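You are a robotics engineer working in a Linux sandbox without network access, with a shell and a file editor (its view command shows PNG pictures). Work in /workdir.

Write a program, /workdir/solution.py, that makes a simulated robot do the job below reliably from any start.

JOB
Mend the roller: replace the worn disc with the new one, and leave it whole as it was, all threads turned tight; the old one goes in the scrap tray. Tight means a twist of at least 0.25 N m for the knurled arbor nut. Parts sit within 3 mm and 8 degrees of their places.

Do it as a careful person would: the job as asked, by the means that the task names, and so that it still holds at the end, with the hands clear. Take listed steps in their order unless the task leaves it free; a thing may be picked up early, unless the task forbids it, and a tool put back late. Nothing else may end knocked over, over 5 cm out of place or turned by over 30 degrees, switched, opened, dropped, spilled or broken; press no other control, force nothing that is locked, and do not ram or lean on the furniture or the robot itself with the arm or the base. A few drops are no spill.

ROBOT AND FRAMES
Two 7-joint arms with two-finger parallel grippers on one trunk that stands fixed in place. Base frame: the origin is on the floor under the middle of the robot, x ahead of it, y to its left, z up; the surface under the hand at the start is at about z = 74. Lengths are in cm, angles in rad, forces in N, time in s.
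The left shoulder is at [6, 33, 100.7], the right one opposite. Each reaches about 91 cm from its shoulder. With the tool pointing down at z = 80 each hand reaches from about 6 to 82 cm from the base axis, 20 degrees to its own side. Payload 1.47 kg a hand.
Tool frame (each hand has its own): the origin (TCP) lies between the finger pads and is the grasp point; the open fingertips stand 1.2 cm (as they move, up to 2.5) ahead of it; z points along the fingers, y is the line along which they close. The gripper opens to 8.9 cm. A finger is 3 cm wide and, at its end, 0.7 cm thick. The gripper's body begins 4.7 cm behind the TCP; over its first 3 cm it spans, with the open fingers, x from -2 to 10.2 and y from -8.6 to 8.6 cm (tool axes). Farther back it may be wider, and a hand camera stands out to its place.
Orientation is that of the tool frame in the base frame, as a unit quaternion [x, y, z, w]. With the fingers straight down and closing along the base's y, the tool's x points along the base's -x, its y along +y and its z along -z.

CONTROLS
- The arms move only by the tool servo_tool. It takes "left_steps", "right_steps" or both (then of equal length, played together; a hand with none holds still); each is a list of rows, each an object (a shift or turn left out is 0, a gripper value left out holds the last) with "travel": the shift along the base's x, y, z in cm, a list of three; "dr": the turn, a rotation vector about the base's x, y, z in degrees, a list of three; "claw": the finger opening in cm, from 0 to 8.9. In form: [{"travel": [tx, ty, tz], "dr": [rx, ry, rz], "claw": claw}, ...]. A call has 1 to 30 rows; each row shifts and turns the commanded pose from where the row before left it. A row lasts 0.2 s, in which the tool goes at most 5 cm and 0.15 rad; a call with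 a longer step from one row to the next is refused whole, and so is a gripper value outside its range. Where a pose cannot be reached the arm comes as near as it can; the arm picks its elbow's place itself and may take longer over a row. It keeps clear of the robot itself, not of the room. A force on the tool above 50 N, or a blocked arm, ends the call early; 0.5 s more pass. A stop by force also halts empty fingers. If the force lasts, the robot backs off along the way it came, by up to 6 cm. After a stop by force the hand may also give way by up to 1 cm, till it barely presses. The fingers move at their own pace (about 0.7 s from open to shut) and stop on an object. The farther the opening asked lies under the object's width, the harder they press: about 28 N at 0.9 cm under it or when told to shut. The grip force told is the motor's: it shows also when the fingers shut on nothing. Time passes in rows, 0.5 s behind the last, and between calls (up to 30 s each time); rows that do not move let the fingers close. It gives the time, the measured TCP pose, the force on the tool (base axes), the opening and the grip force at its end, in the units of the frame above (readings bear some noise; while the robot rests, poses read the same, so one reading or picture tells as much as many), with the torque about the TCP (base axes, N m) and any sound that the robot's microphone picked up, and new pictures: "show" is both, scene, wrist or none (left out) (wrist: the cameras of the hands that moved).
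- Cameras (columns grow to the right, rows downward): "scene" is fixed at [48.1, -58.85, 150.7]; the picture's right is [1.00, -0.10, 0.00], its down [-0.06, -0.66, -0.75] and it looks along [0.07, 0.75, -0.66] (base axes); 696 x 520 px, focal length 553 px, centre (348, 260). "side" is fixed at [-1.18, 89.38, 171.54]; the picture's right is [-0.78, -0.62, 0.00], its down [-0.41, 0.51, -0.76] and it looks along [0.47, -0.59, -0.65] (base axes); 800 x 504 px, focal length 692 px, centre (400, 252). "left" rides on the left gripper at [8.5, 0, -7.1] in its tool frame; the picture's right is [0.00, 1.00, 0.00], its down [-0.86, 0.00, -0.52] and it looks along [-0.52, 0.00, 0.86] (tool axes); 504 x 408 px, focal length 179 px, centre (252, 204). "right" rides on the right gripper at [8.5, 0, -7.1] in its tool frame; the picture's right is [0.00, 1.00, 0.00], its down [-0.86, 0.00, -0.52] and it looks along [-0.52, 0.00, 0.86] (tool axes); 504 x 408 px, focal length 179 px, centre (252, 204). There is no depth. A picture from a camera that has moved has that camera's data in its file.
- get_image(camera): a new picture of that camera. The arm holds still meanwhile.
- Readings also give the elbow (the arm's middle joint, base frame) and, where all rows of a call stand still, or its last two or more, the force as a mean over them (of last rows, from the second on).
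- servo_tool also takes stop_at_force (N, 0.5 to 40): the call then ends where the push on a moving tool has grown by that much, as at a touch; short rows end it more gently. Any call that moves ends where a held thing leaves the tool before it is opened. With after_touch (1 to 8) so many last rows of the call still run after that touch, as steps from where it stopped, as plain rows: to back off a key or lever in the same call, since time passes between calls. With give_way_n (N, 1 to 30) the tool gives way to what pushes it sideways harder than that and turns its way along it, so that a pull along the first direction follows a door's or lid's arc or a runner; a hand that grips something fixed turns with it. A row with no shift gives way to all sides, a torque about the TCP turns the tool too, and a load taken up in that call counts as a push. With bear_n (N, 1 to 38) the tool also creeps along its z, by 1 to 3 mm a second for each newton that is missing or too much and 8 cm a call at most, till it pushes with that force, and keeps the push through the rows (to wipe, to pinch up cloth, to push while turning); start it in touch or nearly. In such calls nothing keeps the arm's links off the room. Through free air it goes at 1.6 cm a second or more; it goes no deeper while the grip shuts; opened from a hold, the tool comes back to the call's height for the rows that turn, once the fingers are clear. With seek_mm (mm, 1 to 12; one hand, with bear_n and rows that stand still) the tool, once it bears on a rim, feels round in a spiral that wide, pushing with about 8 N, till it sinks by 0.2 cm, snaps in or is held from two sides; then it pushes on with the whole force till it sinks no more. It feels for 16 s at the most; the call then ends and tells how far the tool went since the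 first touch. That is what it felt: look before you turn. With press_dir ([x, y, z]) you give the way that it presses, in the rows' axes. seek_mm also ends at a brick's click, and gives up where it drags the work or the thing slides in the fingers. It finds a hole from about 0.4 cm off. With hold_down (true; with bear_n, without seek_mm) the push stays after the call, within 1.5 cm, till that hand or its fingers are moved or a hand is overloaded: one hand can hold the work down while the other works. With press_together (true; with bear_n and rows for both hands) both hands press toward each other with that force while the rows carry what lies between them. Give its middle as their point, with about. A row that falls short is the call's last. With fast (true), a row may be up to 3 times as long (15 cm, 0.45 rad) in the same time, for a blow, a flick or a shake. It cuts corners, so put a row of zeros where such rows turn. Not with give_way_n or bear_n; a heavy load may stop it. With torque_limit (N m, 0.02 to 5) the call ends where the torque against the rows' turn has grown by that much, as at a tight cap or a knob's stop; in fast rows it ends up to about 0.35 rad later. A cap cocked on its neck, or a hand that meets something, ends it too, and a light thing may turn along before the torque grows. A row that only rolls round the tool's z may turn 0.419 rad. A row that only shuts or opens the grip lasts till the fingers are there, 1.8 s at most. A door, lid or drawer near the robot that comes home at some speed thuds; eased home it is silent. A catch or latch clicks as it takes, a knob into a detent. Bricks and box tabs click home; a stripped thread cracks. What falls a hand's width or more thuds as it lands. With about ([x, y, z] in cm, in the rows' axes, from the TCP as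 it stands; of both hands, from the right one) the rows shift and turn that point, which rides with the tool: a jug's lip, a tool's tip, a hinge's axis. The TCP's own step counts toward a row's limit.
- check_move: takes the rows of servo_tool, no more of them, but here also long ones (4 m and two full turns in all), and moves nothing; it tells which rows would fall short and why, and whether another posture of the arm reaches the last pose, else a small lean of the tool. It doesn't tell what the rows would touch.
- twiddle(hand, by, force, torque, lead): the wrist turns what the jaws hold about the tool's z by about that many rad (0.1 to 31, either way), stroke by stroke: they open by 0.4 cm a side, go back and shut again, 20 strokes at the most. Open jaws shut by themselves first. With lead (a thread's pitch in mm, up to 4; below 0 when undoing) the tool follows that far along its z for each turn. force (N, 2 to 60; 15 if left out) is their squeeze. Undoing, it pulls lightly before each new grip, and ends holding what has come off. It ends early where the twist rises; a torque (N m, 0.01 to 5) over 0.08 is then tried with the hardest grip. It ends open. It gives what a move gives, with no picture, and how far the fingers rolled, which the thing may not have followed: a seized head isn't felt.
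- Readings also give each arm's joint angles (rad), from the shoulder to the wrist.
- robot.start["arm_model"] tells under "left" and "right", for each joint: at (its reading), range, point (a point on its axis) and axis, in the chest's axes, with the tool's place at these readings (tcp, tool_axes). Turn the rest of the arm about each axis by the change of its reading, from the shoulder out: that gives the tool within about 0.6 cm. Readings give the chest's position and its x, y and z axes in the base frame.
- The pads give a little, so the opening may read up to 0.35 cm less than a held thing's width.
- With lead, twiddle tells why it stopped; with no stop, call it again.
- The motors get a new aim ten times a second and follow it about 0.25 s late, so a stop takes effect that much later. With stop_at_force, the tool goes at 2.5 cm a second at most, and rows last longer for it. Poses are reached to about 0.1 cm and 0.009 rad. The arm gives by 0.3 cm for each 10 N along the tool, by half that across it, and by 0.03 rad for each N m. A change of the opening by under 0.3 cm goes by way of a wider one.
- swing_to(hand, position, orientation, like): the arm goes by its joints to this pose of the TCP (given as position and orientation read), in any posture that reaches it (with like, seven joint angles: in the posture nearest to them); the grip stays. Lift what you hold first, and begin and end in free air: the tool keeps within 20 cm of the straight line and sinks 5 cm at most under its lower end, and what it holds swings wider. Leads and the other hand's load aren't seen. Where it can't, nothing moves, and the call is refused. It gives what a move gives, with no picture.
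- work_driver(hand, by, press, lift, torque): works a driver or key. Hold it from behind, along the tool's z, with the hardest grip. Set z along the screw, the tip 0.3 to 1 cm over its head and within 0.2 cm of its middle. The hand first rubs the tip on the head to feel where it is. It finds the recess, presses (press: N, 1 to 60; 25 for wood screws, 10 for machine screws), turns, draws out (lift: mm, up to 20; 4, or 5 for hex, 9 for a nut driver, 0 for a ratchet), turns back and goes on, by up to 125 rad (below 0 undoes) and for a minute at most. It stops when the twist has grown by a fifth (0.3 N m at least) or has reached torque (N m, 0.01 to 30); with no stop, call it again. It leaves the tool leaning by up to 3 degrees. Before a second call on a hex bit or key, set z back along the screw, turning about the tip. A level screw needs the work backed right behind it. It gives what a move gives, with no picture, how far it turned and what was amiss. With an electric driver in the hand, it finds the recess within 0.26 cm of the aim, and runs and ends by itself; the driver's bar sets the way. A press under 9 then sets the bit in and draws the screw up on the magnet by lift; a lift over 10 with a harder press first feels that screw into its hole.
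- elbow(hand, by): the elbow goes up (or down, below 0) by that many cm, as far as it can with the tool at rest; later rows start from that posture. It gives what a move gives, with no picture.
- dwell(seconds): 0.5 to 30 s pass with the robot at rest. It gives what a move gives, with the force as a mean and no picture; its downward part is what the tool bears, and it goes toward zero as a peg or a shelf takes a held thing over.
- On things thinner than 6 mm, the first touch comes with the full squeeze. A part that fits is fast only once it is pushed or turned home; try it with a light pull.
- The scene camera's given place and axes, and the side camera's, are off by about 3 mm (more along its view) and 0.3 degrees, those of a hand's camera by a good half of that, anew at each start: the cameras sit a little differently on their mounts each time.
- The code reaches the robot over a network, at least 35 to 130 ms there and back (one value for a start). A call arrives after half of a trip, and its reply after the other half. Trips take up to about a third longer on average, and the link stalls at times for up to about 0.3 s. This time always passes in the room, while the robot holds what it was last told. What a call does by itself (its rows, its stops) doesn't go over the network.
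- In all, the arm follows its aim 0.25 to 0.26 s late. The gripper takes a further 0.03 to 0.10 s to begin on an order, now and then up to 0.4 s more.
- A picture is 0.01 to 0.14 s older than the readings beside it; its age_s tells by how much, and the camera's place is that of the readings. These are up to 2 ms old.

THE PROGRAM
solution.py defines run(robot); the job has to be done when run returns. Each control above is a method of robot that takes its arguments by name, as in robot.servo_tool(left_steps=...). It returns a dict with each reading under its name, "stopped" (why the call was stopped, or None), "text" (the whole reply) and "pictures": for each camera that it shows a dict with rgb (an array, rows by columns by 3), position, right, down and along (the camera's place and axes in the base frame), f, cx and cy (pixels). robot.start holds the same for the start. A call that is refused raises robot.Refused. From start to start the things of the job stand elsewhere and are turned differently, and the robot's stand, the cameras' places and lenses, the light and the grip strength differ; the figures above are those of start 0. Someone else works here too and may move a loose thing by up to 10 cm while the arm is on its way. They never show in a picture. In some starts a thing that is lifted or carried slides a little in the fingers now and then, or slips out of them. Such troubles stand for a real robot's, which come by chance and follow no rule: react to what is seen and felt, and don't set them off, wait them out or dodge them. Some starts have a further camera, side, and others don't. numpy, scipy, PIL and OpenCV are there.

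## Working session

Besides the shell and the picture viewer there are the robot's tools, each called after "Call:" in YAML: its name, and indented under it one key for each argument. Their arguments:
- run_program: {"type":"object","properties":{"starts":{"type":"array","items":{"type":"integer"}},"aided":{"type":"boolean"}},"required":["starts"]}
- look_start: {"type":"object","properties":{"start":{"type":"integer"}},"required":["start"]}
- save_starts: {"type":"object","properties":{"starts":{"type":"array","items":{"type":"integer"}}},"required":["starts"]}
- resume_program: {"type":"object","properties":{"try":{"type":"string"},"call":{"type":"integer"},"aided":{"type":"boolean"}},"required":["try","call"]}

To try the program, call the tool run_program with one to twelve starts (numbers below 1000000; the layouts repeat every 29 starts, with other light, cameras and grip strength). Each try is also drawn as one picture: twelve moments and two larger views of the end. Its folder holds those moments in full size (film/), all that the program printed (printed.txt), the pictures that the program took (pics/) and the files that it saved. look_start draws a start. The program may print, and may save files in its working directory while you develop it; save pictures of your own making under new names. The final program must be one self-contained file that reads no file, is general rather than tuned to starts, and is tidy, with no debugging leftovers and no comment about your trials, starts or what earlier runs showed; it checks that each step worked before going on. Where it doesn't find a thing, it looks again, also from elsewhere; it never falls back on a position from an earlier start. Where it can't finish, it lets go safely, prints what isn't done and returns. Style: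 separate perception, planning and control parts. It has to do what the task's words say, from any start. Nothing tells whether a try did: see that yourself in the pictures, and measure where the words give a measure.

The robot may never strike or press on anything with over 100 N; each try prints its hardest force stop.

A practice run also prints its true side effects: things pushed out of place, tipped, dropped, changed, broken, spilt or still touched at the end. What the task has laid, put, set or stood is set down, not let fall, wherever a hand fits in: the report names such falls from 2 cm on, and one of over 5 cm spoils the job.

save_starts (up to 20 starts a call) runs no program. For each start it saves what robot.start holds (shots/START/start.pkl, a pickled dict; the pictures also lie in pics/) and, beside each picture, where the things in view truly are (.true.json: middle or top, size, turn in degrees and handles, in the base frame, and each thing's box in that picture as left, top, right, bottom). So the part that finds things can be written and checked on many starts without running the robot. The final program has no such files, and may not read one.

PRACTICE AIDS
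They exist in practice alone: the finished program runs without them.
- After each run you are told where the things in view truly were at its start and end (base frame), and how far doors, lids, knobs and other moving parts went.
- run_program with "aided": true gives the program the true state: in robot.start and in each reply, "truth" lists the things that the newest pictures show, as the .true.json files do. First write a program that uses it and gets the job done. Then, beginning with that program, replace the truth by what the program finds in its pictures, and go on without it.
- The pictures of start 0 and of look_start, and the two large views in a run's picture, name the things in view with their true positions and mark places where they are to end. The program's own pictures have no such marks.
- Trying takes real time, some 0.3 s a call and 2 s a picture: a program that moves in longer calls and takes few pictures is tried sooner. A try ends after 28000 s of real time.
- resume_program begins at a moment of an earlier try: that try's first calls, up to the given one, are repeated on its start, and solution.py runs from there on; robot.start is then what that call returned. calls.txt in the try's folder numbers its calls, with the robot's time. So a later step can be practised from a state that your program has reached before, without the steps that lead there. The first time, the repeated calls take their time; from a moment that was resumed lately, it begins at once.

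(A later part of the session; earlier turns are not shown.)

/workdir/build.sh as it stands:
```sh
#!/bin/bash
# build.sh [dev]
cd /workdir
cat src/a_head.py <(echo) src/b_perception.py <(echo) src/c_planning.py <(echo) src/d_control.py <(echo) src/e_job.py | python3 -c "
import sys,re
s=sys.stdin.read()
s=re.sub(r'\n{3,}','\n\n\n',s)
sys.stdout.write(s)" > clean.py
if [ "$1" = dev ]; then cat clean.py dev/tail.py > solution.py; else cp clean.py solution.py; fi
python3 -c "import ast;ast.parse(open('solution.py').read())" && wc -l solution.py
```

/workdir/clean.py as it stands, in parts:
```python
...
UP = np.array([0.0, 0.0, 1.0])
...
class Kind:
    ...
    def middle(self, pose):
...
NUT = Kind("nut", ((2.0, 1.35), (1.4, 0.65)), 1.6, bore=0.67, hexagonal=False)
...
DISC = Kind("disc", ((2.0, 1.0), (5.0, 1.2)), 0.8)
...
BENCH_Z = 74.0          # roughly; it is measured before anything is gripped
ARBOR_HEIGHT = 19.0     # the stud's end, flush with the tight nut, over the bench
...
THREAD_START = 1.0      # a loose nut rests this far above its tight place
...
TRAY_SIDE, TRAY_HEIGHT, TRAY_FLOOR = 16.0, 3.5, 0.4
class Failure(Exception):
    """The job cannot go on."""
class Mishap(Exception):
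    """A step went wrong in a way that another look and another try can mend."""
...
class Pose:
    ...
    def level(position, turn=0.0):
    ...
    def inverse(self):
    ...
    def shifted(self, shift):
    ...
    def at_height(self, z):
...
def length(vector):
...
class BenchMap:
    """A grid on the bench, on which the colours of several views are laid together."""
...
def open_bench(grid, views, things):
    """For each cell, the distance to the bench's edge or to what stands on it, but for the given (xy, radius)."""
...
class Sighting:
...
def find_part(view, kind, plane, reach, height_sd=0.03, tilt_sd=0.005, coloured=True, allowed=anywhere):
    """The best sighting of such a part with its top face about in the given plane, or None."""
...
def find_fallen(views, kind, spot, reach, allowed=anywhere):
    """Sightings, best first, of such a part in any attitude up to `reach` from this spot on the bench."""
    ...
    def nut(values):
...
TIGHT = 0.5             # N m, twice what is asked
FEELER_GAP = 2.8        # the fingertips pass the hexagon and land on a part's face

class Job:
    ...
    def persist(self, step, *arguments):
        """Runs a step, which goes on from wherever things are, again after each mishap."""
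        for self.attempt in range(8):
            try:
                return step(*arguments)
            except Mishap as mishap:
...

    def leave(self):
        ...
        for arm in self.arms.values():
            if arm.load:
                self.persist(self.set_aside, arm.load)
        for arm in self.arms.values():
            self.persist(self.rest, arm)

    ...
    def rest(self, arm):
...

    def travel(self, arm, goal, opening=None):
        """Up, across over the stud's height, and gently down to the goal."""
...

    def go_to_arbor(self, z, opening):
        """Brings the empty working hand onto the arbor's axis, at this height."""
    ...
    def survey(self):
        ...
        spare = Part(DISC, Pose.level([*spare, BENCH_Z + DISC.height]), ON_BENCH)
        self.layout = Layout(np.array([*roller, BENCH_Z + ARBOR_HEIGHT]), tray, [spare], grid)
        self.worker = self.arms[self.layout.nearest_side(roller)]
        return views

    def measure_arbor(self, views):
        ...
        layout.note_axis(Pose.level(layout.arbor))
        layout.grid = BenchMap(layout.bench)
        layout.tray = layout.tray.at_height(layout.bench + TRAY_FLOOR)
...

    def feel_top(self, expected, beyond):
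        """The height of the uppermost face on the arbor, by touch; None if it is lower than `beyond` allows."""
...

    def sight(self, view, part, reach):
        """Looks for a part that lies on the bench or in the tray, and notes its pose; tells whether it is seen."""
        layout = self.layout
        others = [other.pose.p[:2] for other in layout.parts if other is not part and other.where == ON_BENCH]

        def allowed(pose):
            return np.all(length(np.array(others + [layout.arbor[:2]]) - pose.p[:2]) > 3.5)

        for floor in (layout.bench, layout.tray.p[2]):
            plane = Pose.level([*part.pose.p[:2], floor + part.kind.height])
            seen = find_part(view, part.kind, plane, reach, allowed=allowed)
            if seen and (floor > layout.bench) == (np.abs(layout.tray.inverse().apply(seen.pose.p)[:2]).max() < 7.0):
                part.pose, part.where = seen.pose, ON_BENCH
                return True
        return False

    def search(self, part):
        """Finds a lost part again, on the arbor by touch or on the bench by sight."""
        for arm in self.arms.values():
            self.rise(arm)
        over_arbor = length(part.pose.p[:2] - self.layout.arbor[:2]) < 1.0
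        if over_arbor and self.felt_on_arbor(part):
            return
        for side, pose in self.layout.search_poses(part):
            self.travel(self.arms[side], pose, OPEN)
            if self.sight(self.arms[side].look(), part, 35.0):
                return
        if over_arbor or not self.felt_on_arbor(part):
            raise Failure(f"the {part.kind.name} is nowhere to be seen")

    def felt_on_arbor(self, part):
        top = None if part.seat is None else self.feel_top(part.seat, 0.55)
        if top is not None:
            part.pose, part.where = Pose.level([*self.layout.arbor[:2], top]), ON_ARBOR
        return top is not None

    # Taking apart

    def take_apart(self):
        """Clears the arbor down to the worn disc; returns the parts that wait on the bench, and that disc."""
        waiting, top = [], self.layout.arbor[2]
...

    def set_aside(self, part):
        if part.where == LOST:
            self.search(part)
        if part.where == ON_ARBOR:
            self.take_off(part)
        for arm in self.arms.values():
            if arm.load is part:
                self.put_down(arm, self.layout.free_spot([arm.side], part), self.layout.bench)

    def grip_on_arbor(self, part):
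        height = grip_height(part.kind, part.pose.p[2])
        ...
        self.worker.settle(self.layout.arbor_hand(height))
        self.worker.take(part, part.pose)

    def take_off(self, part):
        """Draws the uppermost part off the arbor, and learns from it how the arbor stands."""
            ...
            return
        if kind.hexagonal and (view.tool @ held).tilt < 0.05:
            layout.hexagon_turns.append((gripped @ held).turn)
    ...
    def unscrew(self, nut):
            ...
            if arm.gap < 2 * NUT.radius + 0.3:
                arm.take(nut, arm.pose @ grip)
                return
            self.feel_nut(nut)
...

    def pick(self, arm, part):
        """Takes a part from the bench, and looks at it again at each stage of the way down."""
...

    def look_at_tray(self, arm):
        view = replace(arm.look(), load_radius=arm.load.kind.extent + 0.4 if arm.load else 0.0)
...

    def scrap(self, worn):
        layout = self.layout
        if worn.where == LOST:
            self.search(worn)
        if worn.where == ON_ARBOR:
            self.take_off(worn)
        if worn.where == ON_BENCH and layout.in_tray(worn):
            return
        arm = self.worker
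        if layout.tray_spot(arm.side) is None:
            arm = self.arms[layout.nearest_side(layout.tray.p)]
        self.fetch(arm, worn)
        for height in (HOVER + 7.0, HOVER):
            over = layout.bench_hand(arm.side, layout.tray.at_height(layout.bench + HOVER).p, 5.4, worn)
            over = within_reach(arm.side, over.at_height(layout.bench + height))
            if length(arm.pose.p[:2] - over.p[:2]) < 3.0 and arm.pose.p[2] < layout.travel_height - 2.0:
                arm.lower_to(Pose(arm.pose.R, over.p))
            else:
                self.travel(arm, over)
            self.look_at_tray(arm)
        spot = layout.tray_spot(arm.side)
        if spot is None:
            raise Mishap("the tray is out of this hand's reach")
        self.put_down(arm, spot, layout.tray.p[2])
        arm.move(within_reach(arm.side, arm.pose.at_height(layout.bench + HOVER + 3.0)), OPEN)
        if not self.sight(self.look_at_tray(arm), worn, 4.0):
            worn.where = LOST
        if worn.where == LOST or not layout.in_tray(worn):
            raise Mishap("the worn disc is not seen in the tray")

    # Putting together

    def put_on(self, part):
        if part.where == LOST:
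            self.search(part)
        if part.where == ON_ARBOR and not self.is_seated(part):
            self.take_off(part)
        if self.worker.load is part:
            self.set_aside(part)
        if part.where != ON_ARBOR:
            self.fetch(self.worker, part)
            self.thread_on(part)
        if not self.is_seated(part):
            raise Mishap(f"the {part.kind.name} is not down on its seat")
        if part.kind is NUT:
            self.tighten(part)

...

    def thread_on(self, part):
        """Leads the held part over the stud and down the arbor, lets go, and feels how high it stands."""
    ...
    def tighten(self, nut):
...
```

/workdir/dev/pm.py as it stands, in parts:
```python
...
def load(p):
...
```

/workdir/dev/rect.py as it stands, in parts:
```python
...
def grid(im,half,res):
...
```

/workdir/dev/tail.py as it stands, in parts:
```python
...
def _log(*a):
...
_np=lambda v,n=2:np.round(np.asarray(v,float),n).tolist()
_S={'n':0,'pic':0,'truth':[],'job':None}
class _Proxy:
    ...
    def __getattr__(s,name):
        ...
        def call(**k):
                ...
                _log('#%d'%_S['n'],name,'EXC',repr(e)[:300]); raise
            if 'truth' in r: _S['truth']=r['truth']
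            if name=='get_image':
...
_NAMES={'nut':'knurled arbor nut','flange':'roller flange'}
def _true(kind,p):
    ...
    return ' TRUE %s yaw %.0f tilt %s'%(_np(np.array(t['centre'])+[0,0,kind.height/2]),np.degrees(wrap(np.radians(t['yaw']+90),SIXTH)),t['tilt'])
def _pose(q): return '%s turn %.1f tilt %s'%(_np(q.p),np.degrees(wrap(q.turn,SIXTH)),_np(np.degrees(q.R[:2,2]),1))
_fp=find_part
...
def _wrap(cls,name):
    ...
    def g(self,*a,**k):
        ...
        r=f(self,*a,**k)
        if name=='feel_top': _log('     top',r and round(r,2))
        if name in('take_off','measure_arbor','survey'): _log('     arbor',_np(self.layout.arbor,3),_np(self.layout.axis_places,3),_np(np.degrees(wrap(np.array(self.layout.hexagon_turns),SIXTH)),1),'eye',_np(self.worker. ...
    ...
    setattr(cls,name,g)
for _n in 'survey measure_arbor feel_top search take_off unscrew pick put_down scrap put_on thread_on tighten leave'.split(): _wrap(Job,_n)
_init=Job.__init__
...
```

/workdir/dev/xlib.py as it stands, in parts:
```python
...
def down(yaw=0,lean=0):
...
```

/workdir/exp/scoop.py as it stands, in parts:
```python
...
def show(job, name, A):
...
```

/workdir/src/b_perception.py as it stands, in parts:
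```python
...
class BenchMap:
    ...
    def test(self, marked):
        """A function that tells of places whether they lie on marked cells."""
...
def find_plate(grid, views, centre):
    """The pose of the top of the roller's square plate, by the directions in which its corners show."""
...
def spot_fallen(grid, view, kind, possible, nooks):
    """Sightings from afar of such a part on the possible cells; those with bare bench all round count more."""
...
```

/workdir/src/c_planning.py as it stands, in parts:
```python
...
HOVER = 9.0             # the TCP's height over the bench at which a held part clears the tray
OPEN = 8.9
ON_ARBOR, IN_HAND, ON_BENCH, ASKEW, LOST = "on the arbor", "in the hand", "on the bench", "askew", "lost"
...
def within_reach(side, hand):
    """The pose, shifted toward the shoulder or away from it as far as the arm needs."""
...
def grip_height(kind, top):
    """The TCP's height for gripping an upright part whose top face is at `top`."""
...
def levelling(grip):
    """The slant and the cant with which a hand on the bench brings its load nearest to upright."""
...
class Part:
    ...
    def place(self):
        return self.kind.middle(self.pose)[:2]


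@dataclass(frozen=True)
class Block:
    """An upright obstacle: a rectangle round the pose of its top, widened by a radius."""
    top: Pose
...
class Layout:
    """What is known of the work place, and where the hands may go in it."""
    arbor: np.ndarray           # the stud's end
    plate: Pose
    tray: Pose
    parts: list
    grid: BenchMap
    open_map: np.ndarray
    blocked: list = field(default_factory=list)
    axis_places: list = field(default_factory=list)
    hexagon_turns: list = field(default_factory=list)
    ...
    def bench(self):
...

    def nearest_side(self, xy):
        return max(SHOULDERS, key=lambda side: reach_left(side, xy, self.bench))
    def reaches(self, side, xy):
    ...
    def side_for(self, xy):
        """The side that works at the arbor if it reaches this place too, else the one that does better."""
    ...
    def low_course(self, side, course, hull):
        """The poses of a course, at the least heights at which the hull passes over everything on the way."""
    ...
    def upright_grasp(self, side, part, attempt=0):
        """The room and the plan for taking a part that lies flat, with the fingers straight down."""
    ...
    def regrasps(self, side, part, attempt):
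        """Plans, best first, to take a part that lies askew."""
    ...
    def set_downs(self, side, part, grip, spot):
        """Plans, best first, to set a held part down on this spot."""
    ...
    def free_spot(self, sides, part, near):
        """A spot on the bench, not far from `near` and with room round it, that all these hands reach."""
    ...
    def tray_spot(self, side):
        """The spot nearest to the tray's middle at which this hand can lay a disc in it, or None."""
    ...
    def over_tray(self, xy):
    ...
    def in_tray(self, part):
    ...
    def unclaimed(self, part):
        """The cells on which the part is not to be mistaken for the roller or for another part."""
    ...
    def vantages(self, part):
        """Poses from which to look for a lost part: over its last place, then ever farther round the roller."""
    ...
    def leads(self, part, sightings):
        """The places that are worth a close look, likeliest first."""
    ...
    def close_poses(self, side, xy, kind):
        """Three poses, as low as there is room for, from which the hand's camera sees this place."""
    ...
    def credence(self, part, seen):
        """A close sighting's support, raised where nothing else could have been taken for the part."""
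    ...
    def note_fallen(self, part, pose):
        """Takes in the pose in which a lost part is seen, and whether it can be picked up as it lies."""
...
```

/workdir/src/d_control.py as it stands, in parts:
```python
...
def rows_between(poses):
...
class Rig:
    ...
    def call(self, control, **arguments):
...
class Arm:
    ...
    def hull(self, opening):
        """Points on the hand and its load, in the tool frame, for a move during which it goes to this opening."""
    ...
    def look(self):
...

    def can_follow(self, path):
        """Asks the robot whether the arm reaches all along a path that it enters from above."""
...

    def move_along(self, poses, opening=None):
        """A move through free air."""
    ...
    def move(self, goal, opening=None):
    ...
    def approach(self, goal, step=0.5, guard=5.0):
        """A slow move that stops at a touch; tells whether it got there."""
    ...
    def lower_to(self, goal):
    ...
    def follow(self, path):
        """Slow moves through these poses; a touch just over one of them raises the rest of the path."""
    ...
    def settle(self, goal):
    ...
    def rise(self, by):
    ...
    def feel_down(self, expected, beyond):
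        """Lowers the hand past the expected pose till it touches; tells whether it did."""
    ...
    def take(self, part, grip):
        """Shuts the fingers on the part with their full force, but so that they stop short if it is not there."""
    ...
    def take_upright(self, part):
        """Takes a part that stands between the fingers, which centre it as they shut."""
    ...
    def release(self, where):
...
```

```bash
cd /workdir && python3 - <<'E'
p='src/e_job.py'; s=open(p).read()
def between(a,b):
    i=s.index(a); return s[i:s.index(b,i)]
def sub(a,b):
    global s
    assert s.count(a)==1,(a,s.count(a)); s=s.replace(a,b)
sub("range(8):\n            try","range(10):\n            try")
sub('''                self.persist(self.set_aside, arm.load)
''','''                self.persist(self.unload, arm)
''')
sub(between("    def travel(","    def go_to_arbor"),'''    def make_way(self, arm):
        for other in self.arms.values():
            if other is not arm:
                self.rest(other)

    def travel(self, arm, goal, opening=None):
        """Up, across over whatever stands in the way, and gently down to the goal."""
        self.make_way(arm)
        course = self.layout.low_course(arm.side, arm.course(goal), arm.hull(opening))
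        if course[0].p[2] > arm.pose.p[2] + 0.3:
            arm.move(course[0])
        arm.move_along(course[1:], opening)
        if goal.p[2] < course[-1].p[2] - 0.1:
            arm.lower_to(within_reach(arm.side, goal))

    def hover_over(self, arm, hand, opening=None):
        self.travel(arm, hand.at_height(max(self.layout.bench + HOVER, hand.p[2] + 2.5)), opening)

''')
sub('''        self.layout = Layout(np.array([*roller, BENCH_Z + ARBOR_HEIGHT]), tray, [spare], grid)
        self.worker = self.arms[self.layout.nearest_side(roller)]
        return views
''','''        self.layout = Layout(np.array([*roller, BENCH_Z + ARBOR_HEIGHT]), tray, [spare])
        self.layout.map_bench(views)
        self.worker = self.arms[self.layout.nearest_side(roller)]
        return views
''')
sub(between("        layout.grid = BenchMap(layout.bench)","    def feel_top"),'''        layout.map_bench(views + around)

''')
sub(between("    def sight(","    def felt_on_arbor"),'''    def sight(self, view, part, reach):
        """Looks for a part that lies flat on the bench or in the tray, and notes its pose; tells whether it is seen."""
        layout = self.layout
        for floor in (layout.bench, layout.tray.p[2]):
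            plane = Pose.level([*part.place, floor + part.kind.height])
            seen = find_part(view, part.kind, plane, reach, allowed=layout.grid.test(layout.unclaimed(part)))
            if seen and (floor > layout.bench) == layout.over_tray(seen.pose.p[:2]):
                part.pose, part.where = seen.pose, ON_BENCH
                return True
        return False

    def search(self, part):
        """Finds a lost part again, on the arbor by touch or elsewhere by sight."""
        ways = [self.felt_on_arbor, self.seen_fallen]
        if part.missed or length(part.place - self.layout.arbor[:2]) > 1.5:
            ways.reverse()
        if not any(found(part) for found in ways):
            raise Failure(f"the {part.kind.name} is nowhere to be seen")

    def seen_fallen(self, part):
        """Looks round from above, and closely at what may be the part; the longer it takes, the less must show."""
        inspected, best = [], Sighting(part.pose, -np.inf)
        for count, (side, vantage) in enumerate(self.layout.vantages(part)):
            with suppress(Mishap):
                for xy in self.look_round(self.arms[side], vantage, part):
                    new = all(length(xy - other) > 2.0 for other in inspected)
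                    if new and best.support < SURE and len(inspected) < 3 + 2 * count:
                        inspected.append(xy)
                        best = max([best] + self.inspect(part, xy), key=lambda seen: seen.support)
            if best.support > max(SURE - 0.6 * count, 0.4):
                self.layout.note_fallen(part, best.pose)
                return True
        return False

    def look_round(self, arm, vantage, part):
        layout = self.layout
        self.travel(arm, vantage, OPEN)
        possible = layout.unclaimed(part) & (layout.open_map > 0.5)
        return layout.leads(part, spot_fallen(layout.grid, arm.look(), part.kind, possible, layout.nooks))

    def inspect(self, part, xy):
        """Sightings of the part in close views of this place from three sides."""
        layout, views = self.layout, []
        arm = self.arms[layout.side_for(xy)]
        for pose in layout.close_poses(arm.side, xy, part.kind):
            self.travel(arm, pose, OPEN)
            views.append(arm.look())
        found = find_fallen(views, part.kind, np.append(xy, layout.bench), 3.0, layout.grid.test(layout.unclaimed(part)))
        return [Sighting(seen.pose, layout.credence(part, seen)) for seen in found]

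''')
sub('''    def felt_on_arbor(self, part):
''','''    def felt_on_arbor(self, part):
        self.rise(self.worker)
''')
sub(between("    def set_aside(","    def grip_on_arbor"),'''    def set_aside(self, part):
        self.lay_out(part)
        if part.where == ON_ARBOR:
            self.take_off(part)
            self.lay_out(part)

''')
sub("self.worker.take(part, part.pose)","self.worker.take_upright(part)")
sub('''        if kind.hexagonal and (view.tool @ held).tilt < 0.05:''','''        if kind.hexagonal and part.is_seated and (view.tool @ held).tilt < 0.05:''')
sub('''                arm.take(nut, arm.pose @ grip)
''','''                nut.pose = arm.pose @ grip
                arm.take_upright(nut)
''')
sub(between("    def pick(","    def look_at_tray"),'''    def lay_out(self, part):
        """Goes on till a part that is off the arbor lies upright on the bench, with room to take it."""
        for _ in range(5):
            if part.where == LOST:
                self.search(part)
            if part.where == ASKEW:
                self.regrasp(part)
            if part.where != IN_HAND:
                return
            self.unload(next(arm for arm in self.arms.values() if arm.load is part))
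        raise Mishap(f"the {part.kind.name} does not come to lie upright")

    def regrasp(self, part):
        """Takes up a part that lies askew or in a tight place, in a grip from which it can be righted."""
        layout = self.layout
        for arm in sorted(self.arms.values(), key=lambda arm: arm.side != layout.side_for(part.place)):
            self.make_way(arm)
            plan = arm.first_feasible(layout.regrasps(arm.side, part, self.attempt)[:30])
            if plan:
                self.hover_over(arm, plan.path[0], plan.opening)
                part.where = LOST
                arm.follow(plan.path)
                arm.take(part, plan.grip)
                arm.approach(arm.pose.shifted(-2.5 * arm.pose.R[:, 2]), guard=10.0)
                return
        part.where = LOST
        part.missed.append(part.place)
        raise Mishap(f"no hand gets at the {part.kind.name}")

    def pick(self, arm, part):
        """Takes a part from the bench, and looks at it again at each stage of the way down."""
        kind = part.kind
        _, plan = self.layout.upright_grasp(arm.side, part, self.attempt)
        hand, = plan.path
        self.hover_over(arm, hand, plan.opening)
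        for above, tolerance in ((kind.grip_depth + 1.0, 2.0), (0.0, 0.8), (None, 0.5)):
            expected, view, part.where = part.pose.p, arm.look(), LOST
            if not (self.sight(view, part, 2.5) or self.sight(view, part, 13.0)):
                raise Mishap(f"the {kind.name} is not where it was")
            if length(part.pose.p - expected) > tolerance:
                raise Mishap(f"the {kind.name} has been moved")
            hand = Pose(hand.R, np.append(part.place, grip_height(kind, part.pose.p[2])))
            if above is not None:
                part.where = LOST
                arm.lower_to(hand.shifted(above * UP))
        arm.settle(hand)
        arm.take_upright(part)
        view = arm.look()
        seen = find_part(view, kind, Pose.level(part.pose.p), 1.0, coloured=False)
        if seen:
            arm.grip = view.tool.inverse() @ seen.pose

    def put_down(self, arm, spot):
        """Sets the held part on a level floor, and lets go only once that bears it."""
        part, layout = arm.load, self.layout
        plans = layout.set_downs(arm.side, part, arm.grip, spot)
        touch, *withdrawal = (arm.first_feasible(plans[:8]) or plans[0]).path
        leeway = 2.0 if withdrawal else 0.9
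        self.hover_over(arm, touch)
        if not arm.feel_down(touch, leeway):
            raise Mishap(f"nothing bears the {part.kind.name}")
        if arm.pose.p[2] > touch.p[2] + leeway:
            layout.blocked.append(spot[:2])
            raise Mishap(f"something is in the way under the {part.kind.name}")
        arm.release(LOST)
        if part.pose.tilt < 0.1:
            part.pose, part.where = Pose.level([*part.place, spot[2] + part.kind.height], part.pose.turn), ON_BENCH
        arm.follow(withdrawal)
        arm.rise(part.kind.grip_depth + 0.7)

    def unload(self, arm, taker=None):
        """Sets the held part down nearby, where the arm that is to take it next reaches it too."""
        sides = (arm.side, (taker or self.worker).side)
        self.put_down(arm, self.layout.free_spot(sides, arm.load, arm.pose.p[:2]))

    def fetch(self, arm, part):
        """Brings a loose part into this hand, by way of the other hand and the bench if need be."""
        other, = [other for other in self.arms.values() if other is not arm]
        if part.where == ON_BENCH and not self.layout.reaches(arm.side, part.place):
            if not self.layout.reaches(other.side, part.place):
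                part.where = LOST
                raise Mishap(f"the {part.kind.name} lies out of reach")
            self.pick(other, part)
        if other.load is part:
            self.unload(other, arm)
        if arm.load is not part:
            self.pick(arm, part)

''')
sub(between("    def scrap(","    # Putting together"),'''    def scrap(self, worn):
        layout = self.layout
        if worn.where == LOST:
            self.search(worn)
        if worn.where == ASKEW and layout.in_tray(worn):
            return
        self.lay_out(worn)
        if worn.where == ON_ARBOR:
            self.take_off(worn)
        arm = self.worker
        if layout.tray_spot(arm.side) is None:
            arm = self.arms[layout.nearest_side(layout.tray.p)]
        self.fetch(arm, worn)
        for height in (HOVER + 7.0, HOVER):
            over, = layout.set_downs(arm.side, worn, arm.grip, layout.tray.p)[0].path
            self.travel(arm, over.at_height(layout.bench + height))
            self.look_at_tray(arm)
        spot = layout.tray_spot(arm.side)
        if spot is None:
            raise Mishap("the tray is out of this hand's reach")
        self.put_down(arm, spot)
        arm.move(within_reach(arm.side, arm.pose.at_height(layout.bench + HOVER + 3.0)), OPEN)
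        if not self.sight(self.look_at_tray(arm), worn, 4.0):
            self.search(worn)
        if not layout.in_tray(worn):
            raise Mishap("the worn disc is not seen in the tray")

''')
sub(between("    def put_on(","    def thread_on"),'''    def put_on(self, part):
        """Fits a part; one that is found on the arbor after a mishap is drawn off and fitted anew."""
        self.lay_out(part)
        if part.where == ON_ARBOR:
            self.take_off(part)
        else:
            self.fetch(self.worker, part)
        self.thread_on(part)
        if not part.is_seated:
            raise Mishap(f"the {part.kind.name} is not down on its seat")
        if part.kind is NUT:
            self.tighten(part)

''')
sub('''FEELER_GAP = 2.8 ''','''SURE = 2.2              # the support at which a close sighting needs no second opinion
FEELER_GAP = 2.8 ''')
open(p,'w').write(s)

p='src/c_planning.py'; s=open(p).read()
sub('''    plate: Pose
    tray: Pose
    parts: list
    grid: BenchMap
    open_map: np.ndarray
''','''    tray: Pose
    parts: list
    plate: Pose = None
    grid: BenchMap = None
    open_map: np.ndarray = None
''')
sub('''    def nearest_side(''','''    def map_bench(self, views):
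        """Sets the tray and the new disc at the bench's height, and maps the plate and the bare bench."""
        spare, = self.parts
        spare.pose = spare.pose.at_height(self.bench + DISC.height)
        self.tray = self.tray.at_height(self.bench + TRAY_FLOOR)
        self.grid = BenchMap(self.bench)
        self.plate = find_plate(self.grid, views, self.arbor[:2])
        known = [(self.arbor[:2], 10.5), (spare.place, DISC.extent + 2.0), (self.tray.p[:2], 14.0)]
        self.open_map = open_bench(self.grid, views, known)

    def nearest_side(''')
sub('''        return self.kind.middle(self.pose)[:2]
''','''        return self.kind.middle(self.pose)[:2]

    @property
    def is_seated(self):
        return self.pose.p[2] < self.seat + (THREAD_START + 0.4 if self.kind is NUT else 0.25)
''')
open(p,'w').write(s)

p='src/d_control.py'; s=open(p).read()
sub(between("    def can_follow(","    def move_along"),'''    def first_feasible(self, plans):
        """The first plan whose path, entered from above, the robot says that this arm can follow; or None."""
        for plan in plans:
            poses = self.course(within_reach(self.side, plan.path[0].shifted(5.0 * UP)))[::2] + plan.path
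            verdict = self.rig.call("check_move", **{f"{self.side}_steps": rows_between(poses)})
            if "every row is in reach" in verdict["text"]:
                return plan
        return None

''')
open(p,'w').write(s)

p='dev/tail.py'; s=open(p).read()
sub('''            if 'truth' in r: _S''','''            if name=='check_move':
                _log('#%d'%_S['n'],'check',r['text'][:260].replace('\\n',' ')); return r
            if 'truth' in r: _S''')
sub("'survey measure_arbor feel_top search take_off unscrew pick put_down scrap put_on thread_on tighten leave'","'survey measure_arbor feel_top search take_off unscrew pick put_down scrap put_on thread_on tighten leave regrasp look_round inspect'")
sub('''        if name=='feel_top':''','''        if name=='look_round': _log('     leads',_np(r,1),_true(a[2].kind,a[2].pose.p))
        if name=='inspect': _log('     seen',[(_np(a[0].kind.middle(q.pose)),round(np.degrees(q.pose.tilt)),round(q.support,2)) for q in sorted(r,key=lambda q:-q.support)[:3]],_truec(a[0].kind,a[1]))
        if name=='search': _log('     found',a[0].where,_np(a[0].kind.middle(a[0].pose)),round(np.degrees(a[0].pose.tilt)),_truec(a[0].kind,a[0].place))
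        if name=='regrasp': _log('     grip',[(_np(q.load.kind.middle(q.grip)),_np(np.degrees(levelling(q.grip)),0)) for q in self.arms.values() if q.load])
        if name=='measure_arbor': _log('     plate',round(np.degrees(self.layout.plate.turn),1))
        if name=='feel_top':''')
sub('''def _pose(q)''','''def _truec(kind,xy):
    o=[t for t in (_S['truth'] or []) if t['name']==_NAMES.get(kind.name,kind.name) and 'centre' in t]
    if not o: return ''
    t=min(o,key=lambda t:length(np.array(t['centre'][:2])-xy))
    return ' TRUE %s tilt %s'%(t['centre'],t['tilt'])
def _pose(q)''')
open(p,'w').write(s)
E
./build.sh; python3 -m pyflakes clean.py 2>&1 | head; awk 'length>120{print FILENAME": "FNR}' src/*.py
```

```text
1895 solution.py
python3.13: No module named pyflakes
src/e_job.py: 204
```

```bash
cd /workdir && ls -la . src dev exp && cat build.sh && wc -l src/* && cat src/a_head.py
```

```text
.:
total 220
drwxr-xr-x 10 agent agent  4096 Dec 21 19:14 .
drwxr-xr-x 22 root  root   4096 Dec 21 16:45 ..
-rwxr-xr-x  1 agent agent   450 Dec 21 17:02 build.sh
-rw-r--r--  1 agent agent 88311 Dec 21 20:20 clean.py
drwxr-xr-x  3 agent agent  4096 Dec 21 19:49 dev
drwxr-xr-x  2 agent agent  4096 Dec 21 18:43 exp
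drwxr-xr-x  4 agent agent  4096 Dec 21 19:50 old
drwxr-xr-x  2 agent agent  4096 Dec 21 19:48 pics
drwxr-xr-x 45 agent agent  4096 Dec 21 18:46 runs
drwxr-xr-x 71 agent agent  4096 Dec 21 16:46 shots
-rw-r--r--  1 agent agent 88311 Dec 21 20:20 solution.py
drwxr-xr-x  2 agent agent  4096 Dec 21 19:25 src
drwxr-xr-x  3 agent agent  4096 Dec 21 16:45 start0

dev:
total 92
drwxr-xr-x  3 agent agent 4096 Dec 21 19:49 .
drwxr-xr-x 10 agent agent 4096 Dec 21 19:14 ..
drwxr-xr-x  2 agent agent 4096 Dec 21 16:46 __pycache__
-rw-r--r--  1 agent agent 1543 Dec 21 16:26 col.py
-rw-r--r--  1 agent agent 1031 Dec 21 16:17 geo.py
-rw-r--r--  1 agent agent 1342 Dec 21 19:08 hull.py
-rw-r--r--  1 agent agent 1354 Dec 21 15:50 kin.py
-rw-r--r--  1 agent agent  883 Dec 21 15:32 mont.py
-rw-r--r--  1 agent agent  915 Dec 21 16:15 ortho.py
-rw-r--r--  1 agent agent 1244 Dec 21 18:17 pm.py
-rw-r--r--  1 agent agent 1213 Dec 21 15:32 rect.py
-rw-r--r--  1 agent agent 1775 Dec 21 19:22 t_fall.py
-rw-r--r--  1 agent agent 2322 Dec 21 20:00 t_far.py
-rw-r--r--  1 agent agent 3171 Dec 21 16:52 t_fit.py
-rw-r--r--  1 agent agent  975 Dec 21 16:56 t_fit2.py
-rw-r--r--  1 agent agent 1425 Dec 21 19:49 t_open.py
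-rw-r--r--  1 agent agent 1977 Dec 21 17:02 t_plan.py
-rw-r--r--  1 agent agent 1850 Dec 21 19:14 t_reg.py
-rw-r--r--  1 agent agent 1463 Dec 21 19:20 t_show.py
-rw-r--r--  1 agent agent 1596 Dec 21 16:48 t_survey.py
-rw-r--r--  1 agent agent 5742 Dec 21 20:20 tail.py
-rw-r--r--  1 agent agent 2837 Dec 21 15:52 xlib.py

exp:
total 24
drwxr-xr-x  2 agent agent 4096 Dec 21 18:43 .
drwxr-xr-x 10 agent agent 4096 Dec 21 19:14 ..
-rw-r--r--  1 agent agent 2588 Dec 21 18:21 chord.py
-rw-r--r--  1 agent agent 4297 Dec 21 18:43 drops.py
-rw-r--r--  1 agent agent 4089 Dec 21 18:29 scoop.py

src:
total 104
drwxr-xr-x  2 agent agent  4096 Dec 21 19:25 .
drwxr-xr-x 10 agent agent  4096 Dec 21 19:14 ..
-rw-r--r--  1 agent agent  5762 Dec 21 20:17 a_head.py
-rw-r--r--  1 agent agent 26540 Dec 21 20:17 b_perception.py
-rw-r--r--  1 agent agent 22889 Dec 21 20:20 c_planning.py
-rw-r--r--  1 agent agent 10114 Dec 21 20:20 d_control.py
-rw-r--r--  1 agent agent 23003 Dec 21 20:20 e_job.py
#!/bin/bash
# build.sh [dev]
cd /workdir
cat src/a_head.py <(echo) src/b_perception.py <(echo) src/c_planning.py <(echo) src/d_control.py <(echo) src/e_job.py | python3 -c "
import sys,re
s=sys.stdin.read()
s=re.sub(r'\n{3,}','\n\n\n',s)
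sys.stdout.write(s)" > clean.py
if [ "$1" = dev ]; then cat clean.py dev/tail.py > solution.py; else cp clean.py solution.py; fi
python3 -c "import ast;ast.parse(open('solution.py').read())" && wc -l solution.py
  183 src/a_head.py
  533 src/b_perception.py
  452 src/c_planning.py
  216 src/d_control.py
  508 src/e_job.py
 1892 total
"""Mend the brush roller.

The nut, the flange and the discs and spacers above the worn disc come off the arbor and
wait on the bench, the worn disc goes into the scrap tray, the new one takes its place, and
the rest goes back in reverse order before the nut is turned tight.

Lengths are in cm, angles in rad, forces in N. The file has four parts: perception
(pictures to poses), planning (poses to hand poses), control (the arms) and the job.
"""
from contextlib import suppress
from dataclasses import dataclass, field, replace
from functools import cache, cached_property
from itertools import combinations, product

import cv2
import numpy as np
from scipy import linalg, ndimage, optimize
from scipy.spatial.transform import Rotation, Slerp

UP = np.array([0.0, 0.0, 1.0])
DOWNWARD = np.diag([1.0, -1.0, -1.0])   # half a turn about x
SIXTH = np.pi / 3


@dataclass(frozen=True)
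class Kind:
    """A ring-shaped part. Its frame lies in the middle of its top face, x toward a corner of the bore."""
    name: str
    steps: tuple        # (radius, height) of its cylinders from the top down; the fingers grip the first
    grip_depth: float   # how far the fingertips go under the top face
    bore: float = 1.03  # the bore's mean radius
    hexagonal: bool = True

    @property
    def radius(self):
        return self.steps[0][0]

    @property
    def extent(self):
        return max(radius for radius, _ in self.steps)

    @property
    def height(self):
        return sum(height for _, height in self.steps)

    @property
    def has_brush(self):
        return self.extent > self.radius

    @property
    def reversible(self):
        return len(self.steps) == 1

    @property
    def opening(self):
        """The gap at which the fingers stand clear of the part."""
        return 2 * self.radius + 1.4

    @cached_property
    def cylinders(self):
        """The radius, the top and the bottom of each step."""
        levels = -np.cumsum([0.0] + [height for _, height in self.steps])
        return [(radius, top, bottom) for (radius, _), top, bottom in zip(self.steps, levels, levels[1:])]

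    @cached_property
    def corners(self):
        """Points on all its rims."""
        return np.vstack([circle(radius, 24, z) for radius, *levels in self.cylinders for z in levels])

    def middle(self, pose):
        return pose.apply(-self.height / 2 * UP)

    def levels(self, pose):
        """The heights of its lowest and its highest point."""
        heights = pose.apply(self.corners)[:, 2]
        return heights.min(), heights.max()

    def overturned(self, pose):
        """The pose of the part in the same place with its faces swapped."""
        return pose @ Pose(DOWNWARD, -self.height * UP)

    def stood(self, attitude, spot):
        """The pose in which the part, so turned, rests on a level floor with its middle over that spot."""
        pose = Pose(attitude, np.zeros(3))
        return pose.shifted(spot - np.append(self.middle(pose)[:2], self.levels(pose)[0]))


HUB_HEIGHT, BRUSH_THICKNESS = 1.0, 1.2
NUT = Kind("nut", ((2.0, 1.35), (1.4, 0.65)), 1.6, bore=0.67, hexagonal=False)
FLANGE = Kind("flange", ((2.7, 1.0),), 0.8)
SPACER = Kind("spacer", ((2.0, 1.0),), 0.8)
DISC = Kind("disc", ((2.0, HUB_HEIGHT), (5.0, BRUSH_THICKNESS)), 0.8)
WORN = replace(DISC, name="worn disc")

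BENCH_Z = 74.0          # roughly; it is measured before anything is gripped
ARBOR_HEIGHT = 19.0     # the stud's end, flush with the tight nut, over the bench
STUD_LENGTH = 2.1       # from the stud's end down to the hexagon
PITCH = 0.175
THREAD_START = 1.0      # a loose nut rests this far above its tight place
BORE_APOTHEM = 0.975
CHAMFER = 0.07
CLAMP_RADIUS = 2.6      # of the plates that hold a disc's bristles
PLATE_SIDE, PLATE_HEIGHT = 12.0, 1.5
TRAY_SIDE, TRAY_HEIGHT, TRAY_FLOOR = 16.0, 3.5, 0.4


class Failure(Exception):
    """The job cannot go on."""


class Mishap(Exception):
    """A step went wrong in a way that another look and another try can mend."""


@dataclass(frozen=True)
class Pose:
    R: np.ndarray
    p: np.ndarray

    @staticmethod
    def level(position, turn=0.0):
        return Pose(spin(turn * UP), np.array(position, float))

    def __matmul__(self, other):
        return Pose(self.R @ other.R, self.R @ other.p + self.p)

    def inverse(self):
        return Pose(self.R.T, -self.R.T @ self.p)

    def apply(self, points):
        return points @ self.R.T + self.p

    def shifted(self, shift):
        return Pose(self.R, self.p + shift)

    def at_height(self, z):
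        return self.shifted((z - self.p[2]) * UP)

    @property
    def turn(self):
        """The direction of the x axis, seen from above."""
        return np.arctan2(self.R[1, 0], self.R[0, 0])

    @property
    def tilt(self):
        """The angle between the z axis and straight up."""
        return np.arccos(np.clip(self.R[2, 2], -1.0, 1.0))


def spin(vector):
    return Rotation.from_rotvec(vector).as_matrix()


def spin_vector(matrix):
    return Rotation.from_matrix(matrix).as_rotvec()


def wrap(angle, period=2 * np.pi):
    return (angle + period / 2) % period - period / 2


def length(vector):
    return np.linalg.norm(vector, axis=-1)


def unit(vector):
    return vector / np.maximum(length(vector), 1e-9)[..., None]


def toward(heading):
    return np.array([np.cos(heading), np.sin(heading), 0.0])


def circle(radius, count, z=0.0):
    angles = np.arange(count) * 2 * np.pi / count
    return np.column_stack([radius * np.cos(angles), radius * np.sin(angles), np.full(count, z)])


def finger_reach(gap):
    """How far the fingertips stand ahead of the TCP at this opening."""
    return np.interp(gap, [0, 2, 3, 4, 5, 6, 7, 8.9], [2.45, 2.55, 2.52, 2.45, 2.33, 2.15, 1.9, 1.25])
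```

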